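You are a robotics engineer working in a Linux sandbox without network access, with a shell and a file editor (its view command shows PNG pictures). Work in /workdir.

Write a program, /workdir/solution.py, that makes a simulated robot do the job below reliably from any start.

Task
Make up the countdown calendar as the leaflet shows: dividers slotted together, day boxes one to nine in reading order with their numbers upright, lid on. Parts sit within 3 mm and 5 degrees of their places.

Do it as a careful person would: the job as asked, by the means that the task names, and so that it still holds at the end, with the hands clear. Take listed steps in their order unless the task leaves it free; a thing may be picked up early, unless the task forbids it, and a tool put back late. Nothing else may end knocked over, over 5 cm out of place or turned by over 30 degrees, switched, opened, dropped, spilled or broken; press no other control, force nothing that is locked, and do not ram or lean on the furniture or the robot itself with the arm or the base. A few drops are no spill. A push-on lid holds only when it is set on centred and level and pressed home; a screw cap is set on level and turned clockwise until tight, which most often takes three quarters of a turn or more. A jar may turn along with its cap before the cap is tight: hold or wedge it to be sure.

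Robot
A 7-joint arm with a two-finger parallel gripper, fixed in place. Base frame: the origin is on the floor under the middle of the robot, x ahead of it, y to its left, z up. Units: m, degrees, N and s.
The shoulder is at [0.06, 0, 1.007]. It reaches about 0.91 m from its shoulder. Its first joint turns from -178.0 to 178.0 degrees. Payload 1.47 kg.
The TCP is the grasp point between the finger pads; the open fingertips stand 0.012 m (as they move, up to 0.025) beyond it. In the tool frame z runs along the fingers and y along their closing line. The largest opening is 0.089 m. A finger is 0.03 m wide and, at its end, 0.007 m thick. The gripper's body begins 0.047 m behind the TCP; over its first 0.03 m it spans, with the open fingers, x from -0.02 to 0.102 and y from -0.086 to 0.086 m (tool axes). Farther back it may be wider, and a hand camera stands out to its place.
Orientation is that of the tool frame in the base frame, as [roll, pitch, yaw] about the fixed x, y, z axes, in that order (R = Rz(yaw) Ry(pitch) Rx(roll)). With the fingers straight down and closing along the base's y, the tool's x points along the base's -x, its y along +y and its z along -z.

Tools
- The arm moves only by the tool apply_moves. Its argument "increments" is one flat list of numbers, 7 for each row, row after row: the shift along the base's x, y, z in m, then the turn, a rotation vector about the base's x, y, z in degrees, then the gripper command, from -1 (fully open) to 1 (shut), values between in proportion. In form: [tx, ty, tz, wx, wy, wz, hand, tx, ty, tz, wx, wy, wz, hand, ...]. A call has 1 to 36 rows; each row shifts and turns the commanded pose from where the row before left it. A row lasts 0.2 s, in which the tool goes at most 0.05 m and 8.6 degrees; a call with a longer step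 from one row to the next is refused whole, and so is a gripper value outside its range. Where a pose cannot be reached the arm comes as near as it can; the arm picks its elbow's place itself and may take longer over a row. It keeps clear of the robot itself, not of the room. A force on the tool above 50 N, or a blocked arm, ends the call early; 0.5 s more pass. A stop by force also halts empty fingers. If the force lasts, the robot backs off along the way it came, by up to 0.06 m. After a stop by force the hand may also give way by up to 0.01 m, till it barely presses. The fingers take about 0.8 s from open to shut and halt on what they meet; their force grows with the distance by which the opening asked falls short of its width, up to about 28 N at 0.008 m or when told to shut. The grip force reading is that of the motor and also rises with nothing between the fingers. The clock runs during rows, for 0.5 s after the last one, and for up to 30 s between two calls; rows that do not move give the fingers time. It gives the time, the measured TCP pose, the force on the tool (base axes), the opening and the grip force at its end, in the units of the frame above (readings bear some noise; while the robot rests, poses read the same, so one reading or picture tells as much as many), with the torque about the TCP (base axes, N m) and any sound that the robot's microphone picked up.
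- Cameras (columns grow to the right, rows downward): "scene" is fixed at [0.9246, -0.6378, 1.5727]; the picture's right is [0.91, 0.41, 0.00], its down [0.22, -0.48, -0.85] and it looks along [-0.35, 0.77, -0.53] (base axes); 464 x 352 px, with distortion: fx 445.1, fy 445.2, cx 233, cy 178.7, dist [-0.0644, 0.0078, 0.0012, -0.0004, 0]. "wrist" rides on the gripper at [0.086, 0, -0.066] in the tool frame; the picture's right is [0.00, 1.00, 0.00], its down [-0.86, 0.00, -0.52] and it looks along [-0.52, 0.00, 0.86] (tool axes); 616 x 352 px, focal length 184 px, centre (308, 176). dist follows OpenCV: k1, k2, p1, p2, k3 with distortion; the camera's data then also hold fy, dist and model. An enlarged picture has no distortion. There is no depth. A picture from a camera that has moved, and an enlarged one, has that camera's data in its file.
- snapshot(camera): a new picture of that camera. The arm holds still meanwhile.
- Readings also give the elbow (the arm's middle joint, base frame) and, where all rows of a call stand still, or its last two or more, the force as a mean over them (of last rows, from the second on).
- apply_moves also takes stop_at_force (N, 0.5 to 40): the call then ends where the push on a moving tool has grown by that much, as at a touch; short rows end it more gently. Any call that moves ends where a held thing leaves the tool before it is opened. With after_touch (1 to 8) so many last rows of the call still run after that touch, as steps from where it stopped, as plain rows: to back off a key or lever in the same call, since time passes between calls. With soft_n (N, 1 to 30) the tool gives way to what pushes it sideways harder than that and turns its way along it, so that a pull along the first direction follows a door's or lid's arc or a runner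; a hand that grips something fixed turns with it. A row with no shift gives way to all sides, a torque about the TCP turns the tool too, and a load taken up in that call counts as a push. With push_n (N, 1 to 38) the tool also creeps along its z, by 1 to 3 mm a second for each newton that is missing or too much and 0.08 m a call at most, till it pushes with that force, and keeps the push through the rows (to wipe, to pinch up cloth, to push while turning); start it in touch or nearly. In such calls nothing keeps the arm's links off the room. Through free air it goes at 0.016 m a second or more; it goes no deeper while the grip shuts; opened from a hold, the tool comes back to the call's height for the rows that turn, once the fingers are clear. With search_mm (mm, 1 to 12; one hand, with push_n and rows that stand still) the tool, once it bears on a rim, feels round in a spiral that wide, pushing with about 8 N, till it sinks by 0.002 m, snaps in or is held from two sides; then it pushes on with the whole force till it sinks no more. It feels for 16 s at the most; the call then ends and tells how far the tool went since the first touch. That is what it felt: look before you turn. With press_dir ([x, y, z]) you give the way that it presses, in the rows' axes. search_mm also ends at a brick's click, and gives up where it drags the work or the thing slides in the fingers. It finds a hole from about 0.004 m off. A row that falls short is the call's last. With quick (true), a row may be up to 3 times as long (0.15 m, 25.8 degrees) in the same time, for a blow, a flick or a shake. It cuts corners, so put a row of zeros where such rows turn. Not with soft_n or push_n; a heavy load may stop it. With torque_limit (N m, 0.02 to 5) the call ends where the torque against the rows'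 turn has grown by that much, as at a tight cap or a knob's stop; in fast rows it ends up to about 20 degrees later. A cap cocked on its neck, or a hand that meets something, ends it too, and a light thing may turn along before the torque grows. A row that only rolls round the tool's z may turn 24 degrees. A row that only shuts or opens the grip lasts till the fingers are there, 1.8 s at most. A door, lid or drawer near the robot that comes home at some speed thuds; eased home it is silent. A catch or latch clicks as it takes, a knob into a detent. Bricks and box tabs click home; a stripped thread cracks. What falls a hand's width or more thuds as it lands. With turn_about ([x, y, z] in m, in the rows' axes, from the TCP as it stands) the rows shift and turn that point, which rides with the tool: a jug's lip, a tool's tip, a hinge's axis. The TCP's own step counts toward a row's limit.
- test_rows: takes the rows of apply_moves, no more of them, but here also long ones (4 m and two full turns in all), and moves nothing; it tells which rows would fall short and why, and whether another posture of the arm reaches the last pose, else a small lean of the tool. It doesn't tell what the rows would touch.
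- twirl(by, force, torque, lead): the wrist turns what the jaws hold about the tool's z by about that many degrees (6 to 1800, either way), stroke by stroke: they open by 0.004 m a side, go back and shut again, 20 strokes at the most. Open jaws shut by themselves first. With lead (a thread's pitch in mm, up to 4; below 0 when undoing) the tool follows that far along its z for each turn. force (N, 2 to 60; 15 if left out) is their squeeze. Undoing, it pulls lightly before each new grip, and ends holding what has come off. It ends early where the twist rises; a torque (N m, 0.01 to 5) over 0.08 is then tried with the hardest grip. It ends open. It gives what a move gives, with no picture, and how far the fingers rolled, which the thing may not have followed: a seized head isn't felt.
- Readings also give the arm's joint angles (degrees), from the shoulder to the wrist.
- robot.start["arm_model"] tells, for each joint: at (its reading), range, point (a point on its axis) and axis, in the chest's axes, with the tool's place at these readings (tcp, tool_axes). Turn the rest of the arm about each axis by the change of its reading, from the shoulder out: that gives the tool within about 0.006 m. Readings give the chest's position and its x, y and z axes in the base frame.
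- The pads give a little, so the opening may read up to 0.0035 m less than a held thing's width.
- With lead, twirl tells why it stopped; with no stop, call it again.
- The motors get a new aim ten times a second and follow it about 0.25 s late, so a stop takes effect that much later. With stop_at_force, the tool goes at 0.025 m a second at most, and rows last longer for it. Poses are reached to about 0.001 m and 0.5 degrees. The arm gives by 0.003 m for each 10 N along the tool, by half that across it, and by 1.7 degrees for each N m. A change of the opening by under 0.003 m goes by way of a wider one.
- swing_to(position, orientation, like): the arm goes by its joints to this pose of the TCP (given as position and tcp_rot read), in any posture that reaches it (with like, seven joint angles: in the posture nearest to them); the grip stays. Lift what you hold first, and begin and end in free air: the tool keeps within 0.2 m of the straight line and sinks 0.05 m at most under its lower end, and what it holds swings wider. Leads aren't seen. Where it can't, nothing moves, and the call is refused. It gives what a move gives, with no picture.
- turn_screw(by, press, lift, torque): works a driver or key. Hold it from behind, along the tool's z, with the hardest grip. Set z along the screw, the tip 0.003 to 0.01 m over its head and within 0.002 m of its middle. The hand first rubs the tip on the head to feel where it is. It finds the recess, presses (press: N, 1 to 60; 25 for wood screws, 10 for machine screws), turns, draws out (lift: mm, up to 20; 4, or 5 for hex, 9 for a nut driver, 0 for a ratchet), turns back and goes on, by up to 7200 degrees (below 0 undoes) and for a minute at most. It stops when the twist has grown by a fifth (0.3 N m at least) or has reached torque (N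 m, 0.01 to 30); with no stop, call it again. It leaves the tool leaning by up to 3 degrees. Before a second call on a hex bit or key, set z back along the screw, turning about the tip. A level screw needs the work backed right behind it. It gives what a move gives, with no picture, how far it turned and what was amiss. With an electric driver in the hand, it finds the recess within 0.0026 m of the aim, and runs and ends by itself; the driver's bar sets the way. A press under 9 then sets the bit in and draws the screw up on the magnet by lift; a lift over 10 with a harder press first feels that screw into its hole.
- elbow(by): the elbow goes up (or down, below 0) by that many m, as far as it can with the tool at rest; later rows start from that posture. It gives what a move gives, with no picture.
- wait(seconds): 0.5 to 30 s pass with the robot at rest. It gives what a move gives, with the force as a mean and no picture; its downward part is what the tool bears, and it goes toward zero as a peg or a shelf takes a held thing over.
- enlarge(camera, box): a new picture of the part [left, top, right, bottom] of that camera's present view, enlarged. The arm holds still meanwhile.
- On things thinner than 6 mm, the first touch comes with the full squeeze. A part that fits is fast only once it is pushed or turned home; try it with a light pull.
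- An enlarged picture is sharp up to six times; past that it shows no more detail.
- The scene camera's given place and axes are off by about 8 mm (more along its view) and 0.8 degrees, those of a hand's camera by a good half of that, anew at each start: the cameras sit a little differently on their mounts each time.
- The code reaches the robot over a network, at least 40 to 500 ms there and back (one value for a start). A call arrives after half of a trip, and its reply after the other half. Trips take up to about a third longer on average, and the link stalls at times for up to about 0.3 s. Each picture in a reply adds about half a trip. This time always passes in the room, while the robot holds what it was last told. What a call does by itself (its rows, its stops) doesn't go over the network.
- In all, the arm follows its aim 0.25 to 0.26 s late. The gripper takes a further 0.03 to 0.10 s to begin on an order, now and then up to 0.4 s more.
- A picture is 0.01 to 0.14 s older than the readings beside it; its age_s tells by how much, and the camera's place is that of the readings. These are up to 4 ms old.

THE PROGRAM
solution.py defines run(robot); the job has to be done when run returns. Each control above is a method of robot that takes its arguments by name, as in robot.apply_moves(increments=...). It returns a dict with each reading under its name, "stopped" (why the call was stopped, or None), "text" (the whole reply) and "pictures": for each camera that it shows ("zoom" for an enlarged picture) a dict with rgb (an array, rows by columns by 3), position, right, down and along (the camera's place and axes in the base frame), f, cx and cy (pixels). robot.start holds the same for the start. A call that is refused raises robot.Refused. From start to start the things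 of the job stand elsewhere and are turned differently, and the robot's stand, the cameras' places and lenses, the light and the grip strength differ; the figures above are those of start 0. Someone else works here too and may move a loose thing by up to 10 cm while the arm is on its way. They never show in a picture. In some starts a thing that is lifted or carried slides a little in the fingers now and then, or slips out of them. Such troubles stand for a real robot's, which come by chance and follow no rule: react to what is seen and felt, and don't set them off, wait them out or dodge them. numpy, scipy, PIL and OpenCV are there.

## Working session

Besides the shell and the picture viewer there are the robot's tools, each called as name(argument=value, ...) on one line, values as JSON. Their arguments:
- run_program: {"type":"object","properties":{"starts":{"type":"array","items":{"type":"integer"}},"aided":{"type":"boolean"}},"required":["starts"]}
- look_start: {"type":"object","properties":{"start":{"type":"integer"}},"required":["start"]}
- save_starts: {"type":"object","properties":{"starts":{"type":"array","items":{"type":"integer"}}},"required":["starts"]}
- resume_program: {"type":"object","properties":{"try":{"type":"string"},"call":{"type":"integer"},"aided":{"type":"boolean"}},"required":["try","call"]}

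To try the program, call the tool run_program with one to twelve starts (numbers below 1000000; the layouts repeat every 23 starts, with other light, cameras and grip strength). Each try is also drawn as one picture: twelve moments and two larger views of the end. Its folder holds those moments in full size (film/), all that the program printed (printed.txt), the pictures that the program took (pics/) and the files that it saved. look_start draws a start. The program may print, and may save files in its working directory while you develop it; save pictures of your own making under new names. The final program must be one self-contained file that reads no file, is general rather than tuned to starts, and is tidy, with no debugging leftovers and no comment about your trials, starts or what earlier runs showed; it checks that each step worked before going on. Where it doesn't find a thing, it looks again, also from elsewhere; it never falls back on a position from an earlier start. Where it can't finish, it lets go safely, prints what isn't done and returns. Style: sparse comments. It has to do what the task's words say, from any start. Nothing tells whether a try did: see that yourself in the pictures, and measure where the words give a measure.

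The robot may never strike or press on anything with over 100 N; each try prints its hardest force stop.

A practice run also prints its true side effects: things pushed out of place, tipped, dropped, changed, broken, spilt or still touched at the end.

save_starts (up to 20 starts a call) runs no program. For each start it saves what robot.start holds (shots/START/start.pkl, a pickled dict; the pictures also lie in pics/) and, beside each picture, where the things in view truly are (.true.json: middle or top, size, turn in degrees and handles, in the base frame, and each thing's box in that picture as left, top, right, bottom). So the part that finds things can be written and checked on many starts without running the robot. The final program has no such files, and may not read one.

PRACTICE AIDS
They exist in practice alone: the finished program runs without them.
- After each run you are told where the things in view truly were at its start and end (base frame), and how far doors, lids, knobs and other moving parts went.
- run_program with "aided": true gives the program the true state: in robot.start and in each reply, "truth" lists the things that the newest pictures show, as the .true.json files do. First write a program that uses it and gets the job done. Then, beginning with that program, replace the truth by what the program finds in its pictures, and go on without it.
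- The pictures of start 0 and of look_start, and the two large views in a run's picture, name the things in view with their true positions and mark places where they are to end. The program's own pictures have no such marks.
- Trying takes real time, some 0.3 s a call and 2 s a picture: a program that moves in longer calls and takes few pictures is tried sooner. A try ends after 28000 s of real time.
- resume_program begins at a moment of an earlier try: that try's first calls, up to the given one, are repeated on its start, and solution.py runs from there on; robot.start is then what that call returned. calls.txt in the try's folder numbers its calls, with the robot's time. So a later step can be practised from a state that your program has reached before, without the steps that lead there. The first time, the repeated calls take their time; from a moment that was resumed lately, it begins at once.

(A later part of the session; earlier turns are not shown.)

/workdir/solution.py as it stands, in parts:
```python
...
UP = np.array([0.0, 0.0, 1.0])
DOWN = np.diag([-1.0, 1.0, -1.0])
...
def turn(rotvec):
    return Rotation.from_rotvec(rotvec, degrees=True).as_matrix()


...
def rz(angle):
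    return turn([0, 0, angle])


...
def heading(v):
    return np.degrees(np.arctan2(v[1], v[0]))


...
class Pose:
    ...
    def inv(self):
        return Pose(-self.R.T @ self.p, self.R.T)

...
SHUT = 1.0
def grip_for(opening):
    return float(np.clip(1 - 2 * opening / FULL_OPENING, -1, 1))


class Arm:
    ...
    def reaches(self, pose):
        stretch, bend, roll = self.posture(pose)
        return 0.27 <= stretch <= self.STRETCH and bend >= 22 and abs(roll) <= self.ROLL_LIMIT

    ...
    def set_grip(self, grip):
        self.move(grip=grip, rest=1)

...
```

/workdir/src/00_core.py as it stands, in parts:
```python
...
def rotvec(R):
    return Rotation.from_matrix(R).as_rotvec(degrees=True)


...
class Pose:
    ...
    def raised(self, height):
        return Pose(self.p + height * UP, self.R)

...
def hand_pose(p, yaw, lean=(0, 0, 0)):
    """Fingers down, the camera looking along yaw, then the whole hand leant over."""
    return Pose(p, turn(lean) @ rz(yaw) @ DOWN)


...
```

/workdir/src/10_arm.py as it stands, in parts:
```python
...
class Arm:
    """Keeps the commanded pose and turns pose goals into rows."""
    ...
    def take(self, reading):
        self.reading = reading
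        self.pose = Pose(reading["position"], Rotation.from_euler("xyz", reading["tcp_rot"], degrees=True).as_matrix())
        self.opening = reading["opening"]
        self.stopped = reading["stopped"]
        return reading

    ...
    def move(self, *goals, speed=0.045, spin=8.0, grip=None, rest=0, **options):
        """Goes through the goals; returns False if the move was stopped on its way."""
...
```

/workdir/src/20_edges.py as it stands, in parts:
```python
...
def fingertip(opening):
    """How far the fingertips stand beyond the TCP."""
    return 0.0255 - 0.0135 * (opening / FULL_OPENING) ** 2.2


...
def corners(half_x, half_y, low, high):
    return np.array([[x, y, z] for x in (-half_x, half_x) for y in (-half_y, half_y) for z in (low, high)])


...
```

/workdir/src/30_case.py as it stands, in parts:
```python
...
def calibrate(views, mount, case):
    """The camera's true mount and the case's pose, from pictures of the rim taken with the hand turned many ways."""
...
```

```bash
cd /workdir; cat > dev/fine.py <<'E'

def run(robot):
    arm=Arm(robot); out=open('log.txt','w')
    def p(tag): print(tag,np.round((arm.pose.p-arm.aim.p)*1000,2),np.round(rotvec(arm.pose.R@arm.aim.R.T),2),np.round(arm.pose.p*1000,1),arm.reading['joint angles'],file=out)
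    for g in (hand_pose([0.35,0.35,0.95],-90),hand_pose([0.45,0.45,0.85],-135)):
        arm.move(g,rest=0,grip=1); p('0')
        for k in range(3): arm.take(robot.wait(seconds=0.5)); p('wait')
        for k in range(4): arm.move(rest=1); p('rest')
        for k in range(3): arm.move(rest=10); p('rest10')
        for k in range(4): arm.move(g.raised(0.02),g,speed=0.004); p('updown slow')
        for k in range(4): arm.move(g.raised(0.02),g,rest=8); p('updown rest8')
        for k in range(1,9): arm.move(g.raised(-0.002*k),speed=0.001); p('down')
E
cat src/00_core.py src/10_arm.py dev/fine.py > solution.py
```

```text
(no output)
```

run_program(starts=[0], aided=true)

```text
start 0: the program ran to its end; ended at 104 s after 54 calls; force stops 0; side effects: none; picture: runs/012_start0/film.png
truly, at the start (base frame, m): calendar case middle [0.428, 0.456, 0.779], turned -45.0 degrees; divider middle [0.293, 0.626, 0.771], turned -45.0 degrees; divider middle [0.35, 0.682, 0.771], turned -45.0 degrees; divider middle [0.265, 0.598, 0.771], turned -45.0 degrees; divider middle [0.322, 0.654, 0.771], turned -45.0 degrees; day box middle [0.463, 0.156, 0.769], turned 33.0 degrees; day box middle [0.067, 0.663, 0.768], turned 44.0 degrees; day box middle [0.518, 0.561, 0.77], turned 169.0 degrees; day box middle [0.149, 0.586, 0.77], turned 54.0 degrees; day box middle [0.587, 0.12, 0.77], turned 59.0 degrees; day box middle [0.35, 0.267, 0.769], turned -87.0 degrees; day box middle [0.158, 0.687, 0.77], turned 135.0 degrees; day box middle [0.581, 0.428, 0.77], turned 120.0 degrees; day box middle [0.233, 0.763, 0.77], turned 132.0 degrees; calendar lid middle [0.742, 0.294, 0.76], turned 80.0 degrees; project board middle [0.414, 0.442, 0.744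], turned -45.0 degrees
truly, at the end (base frame, m): calendar case middle [0.428, 0.456, 0.779], turned -45.0 degrees; divider middle [0.293, 0.626, 0.771], turned -45.0 degrees; divider middle [0.35, 0.682, 0.771], turned -45.0 degrees; divider middle [0.265, 0.598, 0.771], turned -45.0 degrees; divider middle [0.322, 0.654, 0.771], turned -45.0 degrees; day box middle [0.463, 0.156, 0.769], turned 33.0 degrees; day box middle [0.067, 0.663, 0.768], turned 44.0 degrees; day box middle [0.518, 0.561, 0.77], turned 169.0 degrees; day box middle [0.149, 0.586, 0.77], turned 54.0 degrees; day box middle [0.587, 0.12, 0.77], turned 59.0 degrees; day box middle [0.35, 0.267, 0.769], turned -87.0 degrees; day box middle [0.158, 0.687, 0.77], turned 135.0 degrees; day box middle [0.581, 0.428, 0.77], turned 120.0 degrees; day box middle [0.233, 0.763, 0.77], turned 132.0 degrees; calendar lid middle [0.742, 0.294, 0.76], turned 80.0 degrees; project board middle [0.414, 0.442, 0.744], turned -45.0 degrees
```

```bash
cd /workdir; cat $(ls -d runs/* | tail -1)/log.txt
```

```text
0 [ 2.1  1.1 -1.6] [-0.3  0.1 -0.3] [352.1 351.1 948.4] [44.1, -1.1, 6.2, 121.3, 0.0, 60.1, -39.4]
wait [ 1.6  0.9 -1.8] [-0.3  0.  -0.1] [351.6 350.9 948.2] [44.1, -1.2, 6.2, 121.5, 0.0, 60.0, -39.6]
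wait [ 1.6  0.9 -1.8] [-0.3  0.  -0.1] [351.6 350.9 948.2] [44.1, -1.2, 6.2, 121.5, 0.0, 60.0, -39.6]
wait [ 1.6  0.9 -1.8] [-0.3  0.  -0.1] [351.6 350.9 948.2] [44.1, -1.2, 6.2, 121.5, 0.0, 60.0, -39.6]
rest [ 1.6  0.9 -1.8] [-0.3  0.  -0.1] [351.6 350.9 948.2] [44.1, -1.2, 6.2, 121.5, 0.0, 60.0, -39.6]
rest [ 1.6  0.9 -1.8] [-0.3  0.  -0.1] [351.6 350.9 948.2] [44.1, -1.2, 6.2, 121.5, 0.0, 60.0, -39.6]
rest [ 1.6  0.9 -1.8] [-0.3  0.  -0.1] [351.6 350.9 948.2] [44.1, -1.2, 6.2, 121.5, 0.0, 60.0, -39.6]
rest [ 1.6  0.9 -1.8] [-0.3  0.  -0.1] [351.6 350.9 948.2] [44.1, -1.2, 6.2, 121.5, 0.0, 60.0, -39.6]
rest10 [ 1.6  0.9 -1.8] [-0.3  0.  -0.1] [351.6 350.9 948.2] [44.1, -1.2, 6.2, 121.5, 0.0, 60.0, -39.6]
rest10 [ 1.6  0.9 -1.8] [-0.3  0.  -0.1] [351.6 350.9 948.2] [44.1, -1.2, 6.2, 121.5, 0.0, 60.0, -39.6]
rest10 [ 1.6  0.9 -1.8] [-0.3  0.  -0.1] [351.6 350.9 948.2] [44.1, -1.2, 6.2, 121.5, 0.0, 60.0, -39.6]
updown slow [0.2 0.7 0.5] [-0.3  0.1 -0.1] [350.2 350.7 950.5] [43.9, -1.5, 6.5, 121.5, 0.0, 60.3, -39.5]
updown slow [ 0.5  0.6 -0.5] [-0.3  0.1 -0.1] [350.5 350.6 949.5] [43.7, -1.4, 6.7, 121.4, 0.0, 60.2, -39.6]
updown slow [ 0.1  0.2 -1.2] [-0.3  0.1 -0.1] [350.1 350.2 948.8] [43.5, -1.5, 6.9, 121.6, 0.0, 60.1, -39.6]
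updown slow [0.3 0.  0.1] [-0.3  0.1 -0.1] [350.3 350.  950.1] [43.3, -1.6, 7.1, 121.5, 0.0, 60.3, -39.6]
updown rest8 [ 1.2 -0.4  1. ] [-0.3  0.  -0.1] [351.2 349.6 951. ] [43.1, -1.6, 7.1, 121.5, 0.1, 60.4, -39.7]
updown rest8 [0.5 1.1 0.7] [-0.3  0.  -0.1] [350.5 351.1 950.7] [43.0, -1.5, 7.4, 121.3, 0.0, 60.4, -39.5]
updown rest8 [1.1 0.2 1.6] [-0.3  0.  -0.1] [351.1 350.2 951.6] [42.8, -1.6, 7.5, 121.3, 0.1, 60.5, -39.7]
updown rest8 [-0.4  0.5  0.6] [-0.3  0.  -0.1] [349.6 350.5 950.6] [42.7, -1.6, 7.7, 121.6, 0.1, 60.3, -39.6]
down [ 0.7  1.  -0.5] [-0.3  0.  -0.1] [350.7 351.  947.5] [42.7, -1.3, 7.7, 121.7, 0.0, 59.9, -39.5]
down [ 0.4  1.2 -0.7] [-0.3  0.  -0.1] [350.4 351.2 945.3] [42.6, -1.1, 7.8, 121.9, 0.0, 59.5, -39.5]
down [ 0.8 -0.5 -1.2] [-0.3  0.  -0.1] [350.8 349.5 942.8] [42.5, -1.2, 7.7, 122.3, 0.0, 59.1, -39.7]
down [ 0.5  0.3 -1.3] [-0.3  0.1 -0.1] [350.5 350.3 940.7] [42.6, -0.9, 7.8, 122.4, 0.0, 58.8, -39.5]
down [ 1.5  0.9 -1.4] [-0.3  0.1 -0.1] [351.5 350.9 938.6] [42.6, -0.6, 7.8, 122.4, -0.1, 58.4, -39.6]
down [ 0.8  0.6 -0.8] [-0.3  0.  -0.1] [350.8 350.6 937.2] [42.6, -0.7, 7.8, 122.8, -0.1, 58.1, -39.5]
down [ 1.3  0.4 -1.1] [-0.3  0.1 -0.1] [351.3 350.4 934.9] [42.5, -0.5, 7.8, 122.9, -0.1, 57.8, -39.5]
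down [ 1.2  0.4 -1.4] [-0.3  0.  -0.1] [351.2 350.4 932.6] [42.5, -0.3, 7.8, 123.1, -0.1, 57.4, -39.5]
0 [ 0.   0.5 -2.2] [-0.  -0.  -0.2] [450.  450.5 847.8] [48.9, 31.1, 0.3, 94.5, -0.2, 54.4, 4.4]
wait [-0.5  0.1 -2.6] [ 0.07 -0.07 -0.  ] [449.5 450.1 847.4] [48.9, 30.9, 0.4, 94.8, -0.2, 54.2, 4.3]
wait [-0.5  0.1 -2.7] [ 0.07 -0.07 -0.  ] [449.5 450.1 847.3] [48.9, 30.9, 0.4, 94.8, -0.2, 54.2, 4.3]
wait [-0.5  0.1 -2.6] [ 0.07 -0.07 -0.  ] [449.5 450.1 847.4] [48.9, 30.9, 0.4, 94.8, -0.2, 54.2, 4.3]
rest [-0.5  0.1 -2.6] [ 0.07 -0.07 -0.  ] [449.5 450.1 847.4] [48.9, 30.9, 0.4, 94.8, -0.2, 54.2, 4.3]
rest [-0.5  0.2 -2.6] [ 0.07 -0.07 -0.  ] [449.5 450.2 847.4] [48.9, 30.9, 0.4, 94.8, -0.2, 54.2, 4.3]
rest [-0.5  0.2 -2.6] [ 0.07 -0.07 -0.  ] [449.5 450.2 847.4] [48.9, 30.9, 0.4, 94.8, -0.2, 54.2, 4.3]
rest [-0.5  0.1 -2.7] [ 0.07 -0.07 -0.  ] [449.5 450.1 847.3] [48.9, 30.9, 0.4, 94.8, -0.2, 54.2, 4.3]
rest10 [-0.5  0.1 -2.6] [ 0.07 -0.07 -0.  ] [449.5 450.1 847.4] [48.9, 30.9, 0.4, 94.8, -0.2, 54.2, 4.3]
rest10 [-0.5  0.1 -2.6] [ 0.07 -0.07 -0.  ] [449.5 450.1 847.4] [48.9, 30.9, 0.4, 94.8, -0.2, 54.2, 4.3]
rest10 [-0.5  0.2 -2.6] [ 0.07 -0.07 -0.  ] [449.5 450.2 847.4] [48.9, 30.9, 0.4, 94.8, -0.2, 54.2, 4.3]
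updown slow [ 0.  -0.3 -1.2] [ 0.  0. -0.] [450.  449.7 848.8] [48.6, 30.9, 0.6, 94.7, -0.4, 54.4, 4.3]
updown slow [-0.1  0.1 -2.2] [ 0.  0. -0.] [449.9 450.1 847.8] [48.5, 31.0, 0.8, 94.7, -0.5, 54.3, 4.4]
updown slow [ 0.1  0.2 -1.3] [ 0.  0. -0.] [450.1 450.2 848.7] [48.3, 31.0, 1.0, 94.5, -0.6, 54.5, 4.4]
updown slow [-0.8  0.5 -0.7] [ 0.  0. -0.] [449.2 450.5 849.3] [48.2, 30.9, 1.1, 94.6, -0.7, 54.5, 4.6]
updown rest8 [-0.1 -1.4 -2.3] [ 0.07 -0.07 -0.  ] [449.9 448.6 847.7] [48.0, 30.8, 1.3, 95.0, -0.8, 54.1, 4.5]
updown rest8 [ 0.2 -0.7 -0.3] [ 0.07 -0.07 -0.  ] [450.2 449.3 849.7] [47.9, 30.8, 1.4, 94.7, -0.9, 54.5, 4.6]
updown rest8 [ 1.7 -0.2 -0.9] [ 0.07 -0.07 -0.  ] [451.7 449.8 849.1] [47.7, 31.0, 1.6, 94.3, -1.0, 54.6, 4.5]
updown rest8 [ 1.  -1.5  0.2] [ 0.07 -0.07 -0.  ] [451.  448.5 850.2] [47.5, 30.7, 1.7, 94.7, -1.1, 54.5, 4.6]
down [ 0.6 -0.2 -1.1] [ 0.07 -0.07 -0.  ] [450.6 449.8 846.9] [47.6, 31.1, 1.7, 94.7, -1.1, 54.2, 4.7]
down [ 0.3  0.6 -1.6] [ 0.07 -0.07 -0.  ] [450.3 450.6 844.4] [47.7, 31.4, 1.7, 94.7, -1.1, 53.9, 4.8]
down [ 0.3  0.4 -2.4] [ 0.07 -0.07 -0.  ] [450.3 450.4 841.6] [47.6, 31.6, 1.8, 94.8, -1.2, 53.6, 4.8]
down [ 0.6 -0.2 -1.6] [ 0.  0. -0.] [450.6 449.8 840.4] [47.6, 31.7, 1.7, 94.9, -1.2, 53.4, 4.7]
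down [-0.3  0.3 -1.5] [ 0.07 -0.07 -0.  ] [449.7 450.3 838.5] [47.7, 31.7, 1.8, 95.1, -1.2, 53.1, 4.8]
down [ 0.2 -0.5 -1.6] [ 0.  0. -0.] [450.2 449.5 836.4] [47.6, 31.8, 1.8, 95.3, -1.2, 52.8, 4.7]
down [ 0.9  0.9 -1.9] [ 0.  0. -0.] [450.9 450.9 834.1] [47.6, 32.3, 1.8, 94.9, -1.2, 52.7, 4.8]
down [ 0.9  0.9 -2.8] [ 0.  0. -0.] [450.9 450.9 831.2] [47.6, 32.6, 1.8, 95.0, -1.2, 52.3, 4.8]
```

```bash
cd /workdir
cat > dev/exp1.py <<'E'

import pickle,os
DATA=[];OUT=None
def log(*a): print(*[np.round(x,2) if isinstance(x,(np.ndarray,float)) else x for x in a],file=OUT,flush=True)
def pack(v,tag,truth):
    d=dict(tag=tag,rgb=v.rgb.astype(np.uint8),f=v.f[0],cx=v.centre[0]+.5,cy=v.centre[1]+.5,position=v.told.p,right=v.told.R[:,0],down=v.told.R[:,1],along=v.told.R[:,2],cam=(v.cam.p,v.cam.R),truth=truth)
    if v.tool is not None: d.update(tool=(v.tool.p,v.tool.R),opening=v.opening)
    return d
def knob_grasp(yaw,lean,opening,gap=0.0015):
    R=rz(yaw)@DOWN@turn([0,lean,0]); a=np.radians(lean)
    tip=rz(yaw)@[-0.006*np.clip(lean/25,-1,1),0,gap+0.015*abs(np.sin(a))]
    return Pose(tip-fingertip(opening)*R[:,2],R)
def card_grasp(yaw,lean,depth=0.013):
    R=rz(yaw)@DOWN@turn([0,lean,0])
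    return Pose(-depth*UP-fingertip(0.002)*R[:,2],R)
def run(robot):
    global OUT
    OUT=open('log.txt','w')
    try: job(robot)
    finally: pickle.dump(DATA,open('views.pkl','wb'))
def job(robot):
    arm=Arm(robot); T={}
    def note(r):
        for t in r['truth']: T[(t['name'],tuple(t['centre']))]=t
    note(robot.start)
    def truth(): return robot.wait(seconds=0.5)['truth']
    def look(tag,pts=None):
        v=arm.look(pts); t=truth(); DATA.append(pack(v,tag,t)); v.truth=t; return v
    def state(tag): r=arm.reading; log(tag,'z',arm.pose.p[2]*1e3,'err',(arm.pose.p-arm.aim.p)*1e3,'F',r['contact_force'],r.get('mean force'),'T',r['ft_torque'],'open',r['opening'],r['gripper_force'],r['stopped'],r.get('sound',''))
    def settle(g,tol=0.0005,n=4):
        arm.move(g,rest=1)
        for _ in range(n):
            if np.abs(arm.pose.p-g.p).max()<tol: break
            arm.aim=Pose(arm.aim.p+0.7*(arm.pose.p-g.p),arm.aim.R); arm.move(g,rest=1)
    get=lambda n:[t for t in T.values() if t['name']==n]
    d=get('divider'); yaw=d[0]['yaw']; ex,ey=rz(yaw)[:,0],rz(yaw)[:,1]
    y=np.array([np.array(t['centre'])@ey for t in d])
    mid=(np.array(d[0]['centre'])@ex+0.215)*ex+(y.min()-0.005)*ey
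    views=[]; arm.grip=1
    for s in (-0.28,0,0.28):
        eye=mid+s*ex-0.02*ey+1.10*UP
        R=hand_pose(eye,heading(ey)-180,-25*np.cross(UP,ey)).R
        arm.move(Pose(eye-R@arm.mount.p,R),rest=1); views.append(look('survey')); note(dict(truth=views[-1].truth))
    t=get('calendar case')[0]; c=np.array(t['centre']); c[2]=0.81
    case=Pose(c,rz(t['yaw'])); az=heading(c-arm.shoulder)
    rim=case(corners(.1,.1,0,0))
    for roll,h,tilt,off in [(0,0.16,0,0.04),(60,0.14,-18,-0.03),(140,0.10,0,0.02),(60,0.09,0,0.02),(-60,0.14,-18,-0.03),(-140,0.10,0,0.02)]:
        yaw=az-180-roll
        arm.move(hand_pose(c+h*UP+off*rz(yaw)[:,0],yaw,rz(yaw)[:,1]*tilt),rest=1); views.append(look('cal',rim))
    arm.mount,case,e=calibrate(views,arm.mount,case); log('cal',case.p*1e3,case.yaw,e)
    def pose_of(t,dz): return Pose(np.array(t['centre'])+dz*UP,rz(t['yaw']))
    def transfer(name,thing,target,grasps,opening,hover,pts,entry):
        for g in grasps:
            if all(arm.reaches(p) for p in (thing@g,(thing@g).raised(0.08),target@g,(target@g).raised(0.06))): break
        else: log(name,'no grasp'); return
        log('====',name,'lean',np.degrees(np.arccos(-g.R[2,2])))
        pick=thing@g
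        arm.move(Pose(arm.aim.p*[1,1,0]+0.92*UP,arm.aim.R),pick.raised(0.09),grip=grip_for(opening),rest=1)
        settle(pick.raised(0.03)); look(name+' pre',thing(pts))
        arm.move(pick,speed=0.01,stop_at_force=4); state('down')
        settle(pick,0.0007,2)
        arm.set_grip(SHUT); arm.move(rest=2); state('shut')
        rel=arm.pose.inv()@thing
        look(name+' held',thing(pts))
        arm.move(pick.raised(0.03),speed=0.008); arm.move(pick.raised(0.085),speed=0.03,rest=2); state('lifted')
        look(name+' lifted',(arm.pose@rel)(pts))
        goal=target@rel.inv()
        arm.move(Pose(goal.p*[1,1,0]+UP*pick.raised(0.085).p[2],goal.R),speed=0.03)
        settle(goal.raised(hover)); state('hover')
        v=look(name+' hover'); look(name+' hoverzoom',(arm.pose@rel)(pts))
        log('expected',(arm.pose@rel).p*1e3,[ (t['centre'],t['yaw'],t['tilt']) for t in v.truth if t['name'] not in('project board','calendar case','napkin') and np.linalg.norm((np.array(t['centre'])-target.p)[:2])<0.02])
        ok=arm.move(goal.raised(entry+0.003),speed=0.004,stop_at_force=3); state('near')
        if ok: settle(goal.raised(entry+0.003)); ok=arm.move(goal.raised(entry-0.004),speed=0.001,stop_at_force=3); state('entry')
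        if ok: ok=arm.move(goal.raised(0.003),speed=0.002,stop_at_force=4); state('in')
        if ok: ok=arm.move(goal.raised(-0.003),speed=0.001,stop_at_force=4); state('floor')
        log('left above goal',(arm.pose.p-goal.p)*1e3)
        if arm.pose.p[2]-goal.p[2]>0.002:
            look(name+' blocked')
            arm.take(robot.apply_moves(increments=[0,0,0,0,0,0,1]*5,push_n=8,search_mm=3,press_dir=[0,0,-1])); arm.aim=arm.pose; log(arm.reading['text'][:700]); state('search')
            log('left above goal',(arm.pose.p-goal.p)*1e3)
            arm.move(Pose(arm.aim.p*[1,1,0]+UP*(goal.p[2]-0.003),arm.aim.R),speed=0.001,stop_at_force=4); state('floor')
            log('left above goal',(arm.pose.p-goal.p)*1e3)
        arm.set_grip(grip_for(arm.opening+0.009)); state('open')
        arm.move(arm.aim.raised(0.03),speed=0.01); arm.move(arm.aim.raised(0.05),rest=1)
        v=look(name+' after')
        log('target',target.p*1e3,target.yaw,[ (t['centre'],t['yaw'],t['tilt']) for t in v.truth if t['name'] not in('project board','napkin') and np.linalg.norm((np.array(t['centre'])-target.p)[:2])<0.02 or t['name']=='calendar case'])
    d=sorted(get('divider'),key=lambda t:np.array(t['centre'])@ey)
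    G=[card_grasp(y,l) for l in (0,10,20,30) for y in (0,180)]
    for i,(p,a) in zip((1,3,0,2),(((0,.025),0),((0,-.025),0),((.025,0),90),((-.025,0),90))):
        thing=pose_of(d[i],0.017); target=case@Pose([*p,-0.020],rz(a))
        g=[g for g in G if arm.reaches(thing@g)]
        if g and not arm.reaches(target@g[0]): target=target@Pose(R=rz(180))
        transfer(f'div{i}',thing,target,G,0.016,0.064,corners(.08,.005,-.034,0),0.054)
    boxes=sorted([t for t in get('day box') if t['tilt']==0 or t['tilt']<3],key=lambda t:np.linalg.norm(np.array(t['centre'])-arm.shoulder))
    G=[knob_grasp(y,l,0.013) for l in (0,10,20,30) for y in (90,0,180,270,45,135,225,315)]
    for k,t in enumerate(boxes):
        target=case@Pose([PITCH*(k%3-1),PITCH*(1-k//3),-0.024])
        transfer(f'box{k}',pose_of(t,0.0075),target,G,0.028,0.064,corners(.026,.026,-.03,0),0.036)
    t=get('calendar lid')[0]
    G=[knob_grasp(y,l,0.022,0.004) for l in (0,10,20,30) for y in range(15,360,30)]
    transfer('lid',pose_of(t,-0.009),case@Pose([0,0,-0.003]),G,0.04,0.02,corners(.08,.08,0,0),0.006)
E
cat src/*.py dev/exp1.py > solution.py
```

```text
(no output)
```

run_program(starts=[17], aided=true)

```text
start 17: the program ran to its end; ended at 680 s after 422 calls; force stops 1, the hardest at 52 N; side effects: none; picture: runs/013_start17/film.png
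truly, at the start (base frame, m): calendar case middle [0.534, 0.209, 0.779], turned -45.0 degrees; divider middle [0.4, 0.378, 0.771], turned -45.0 degrees; divider middle [0.456, 0.435, 0.771], turned -45.0 degrees; divider middle [0.371, 0.35, 0.771], turned -45.0 degrees; divider middle [0.428, 0.407, 0.771], turned -45.0 degrees; day box middle [0.389, 0.089, 0.769], turned -97.0 degrees; day box middle [0.364, 0.518, 0.77], turned 178.0 degrees; day box middle [0.733, 0.197, 0.77], turned 33.0 degrees; day box middle [0.571, 0.391, 0.768], turned -117.0 degrees; day box middle [0.686, -0.184, 0.77], turned 66.0 degrees; day box middle [0.679, 0.274, 0.769], turned 34.0 degrees; day box middle [0.212, 0.407, 0.77], turned -92.0 degrees; day box middle [0.465, 0.044, 0.77], turned -36.0 degrees; day box middle [0.247, 0.508, 0.767], turned -91.0 degrees; calendar lid middle [0.798, 0.038, 0.76], turned 149.0 degrees; card stand middle [0.414, 0.392, 0.758], turned -45.0 degrees
truly, at the end (base frame, m): calendar case middle [0.526, 0.205, 0.779], turned -48.0 degrees; divider middle [0.544, 0.222, 0.773], turned -48.0 degrees; divider middle [0.503, 0.21, 0.787], turned -32.0 degrees; divider middle [0.523, 0.134, 0.802], turned -75.0 degrees; divider middle [0.522, 0.212, 0.794], turned -136.0 degrees; day box middle [0.389, 0.089, 0.769], turned -97.0 degrees; day box middle [0.58, 0.212, 0.808], turned 42.0 degrees; day box middle [0.471, 0.195, 0.823], turned -83.0 degrees; day box middle [0.571, 0.392, 0.768], turned -118.0 degrees; day box middle [0.504, 0.252, 0.813], turned -52.0 degrees; day box middle [0.679, 0.275, 0.769], turned 34.0 degrees; day box middle [0.445, 0.292, 0.779], turned -51.0 degrees; day box middle [0.534, 0.27, 0.779], turned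 -43.0 degrees; day box middle [0.247, 0.508, 0.767], turned -91.0 degrees; calendar lid middle [0.542, 0.211, 0.851], turned -46.0 degrees; project board middle [0.519, 0.195, 0.744], turned -45.0 degrees
```

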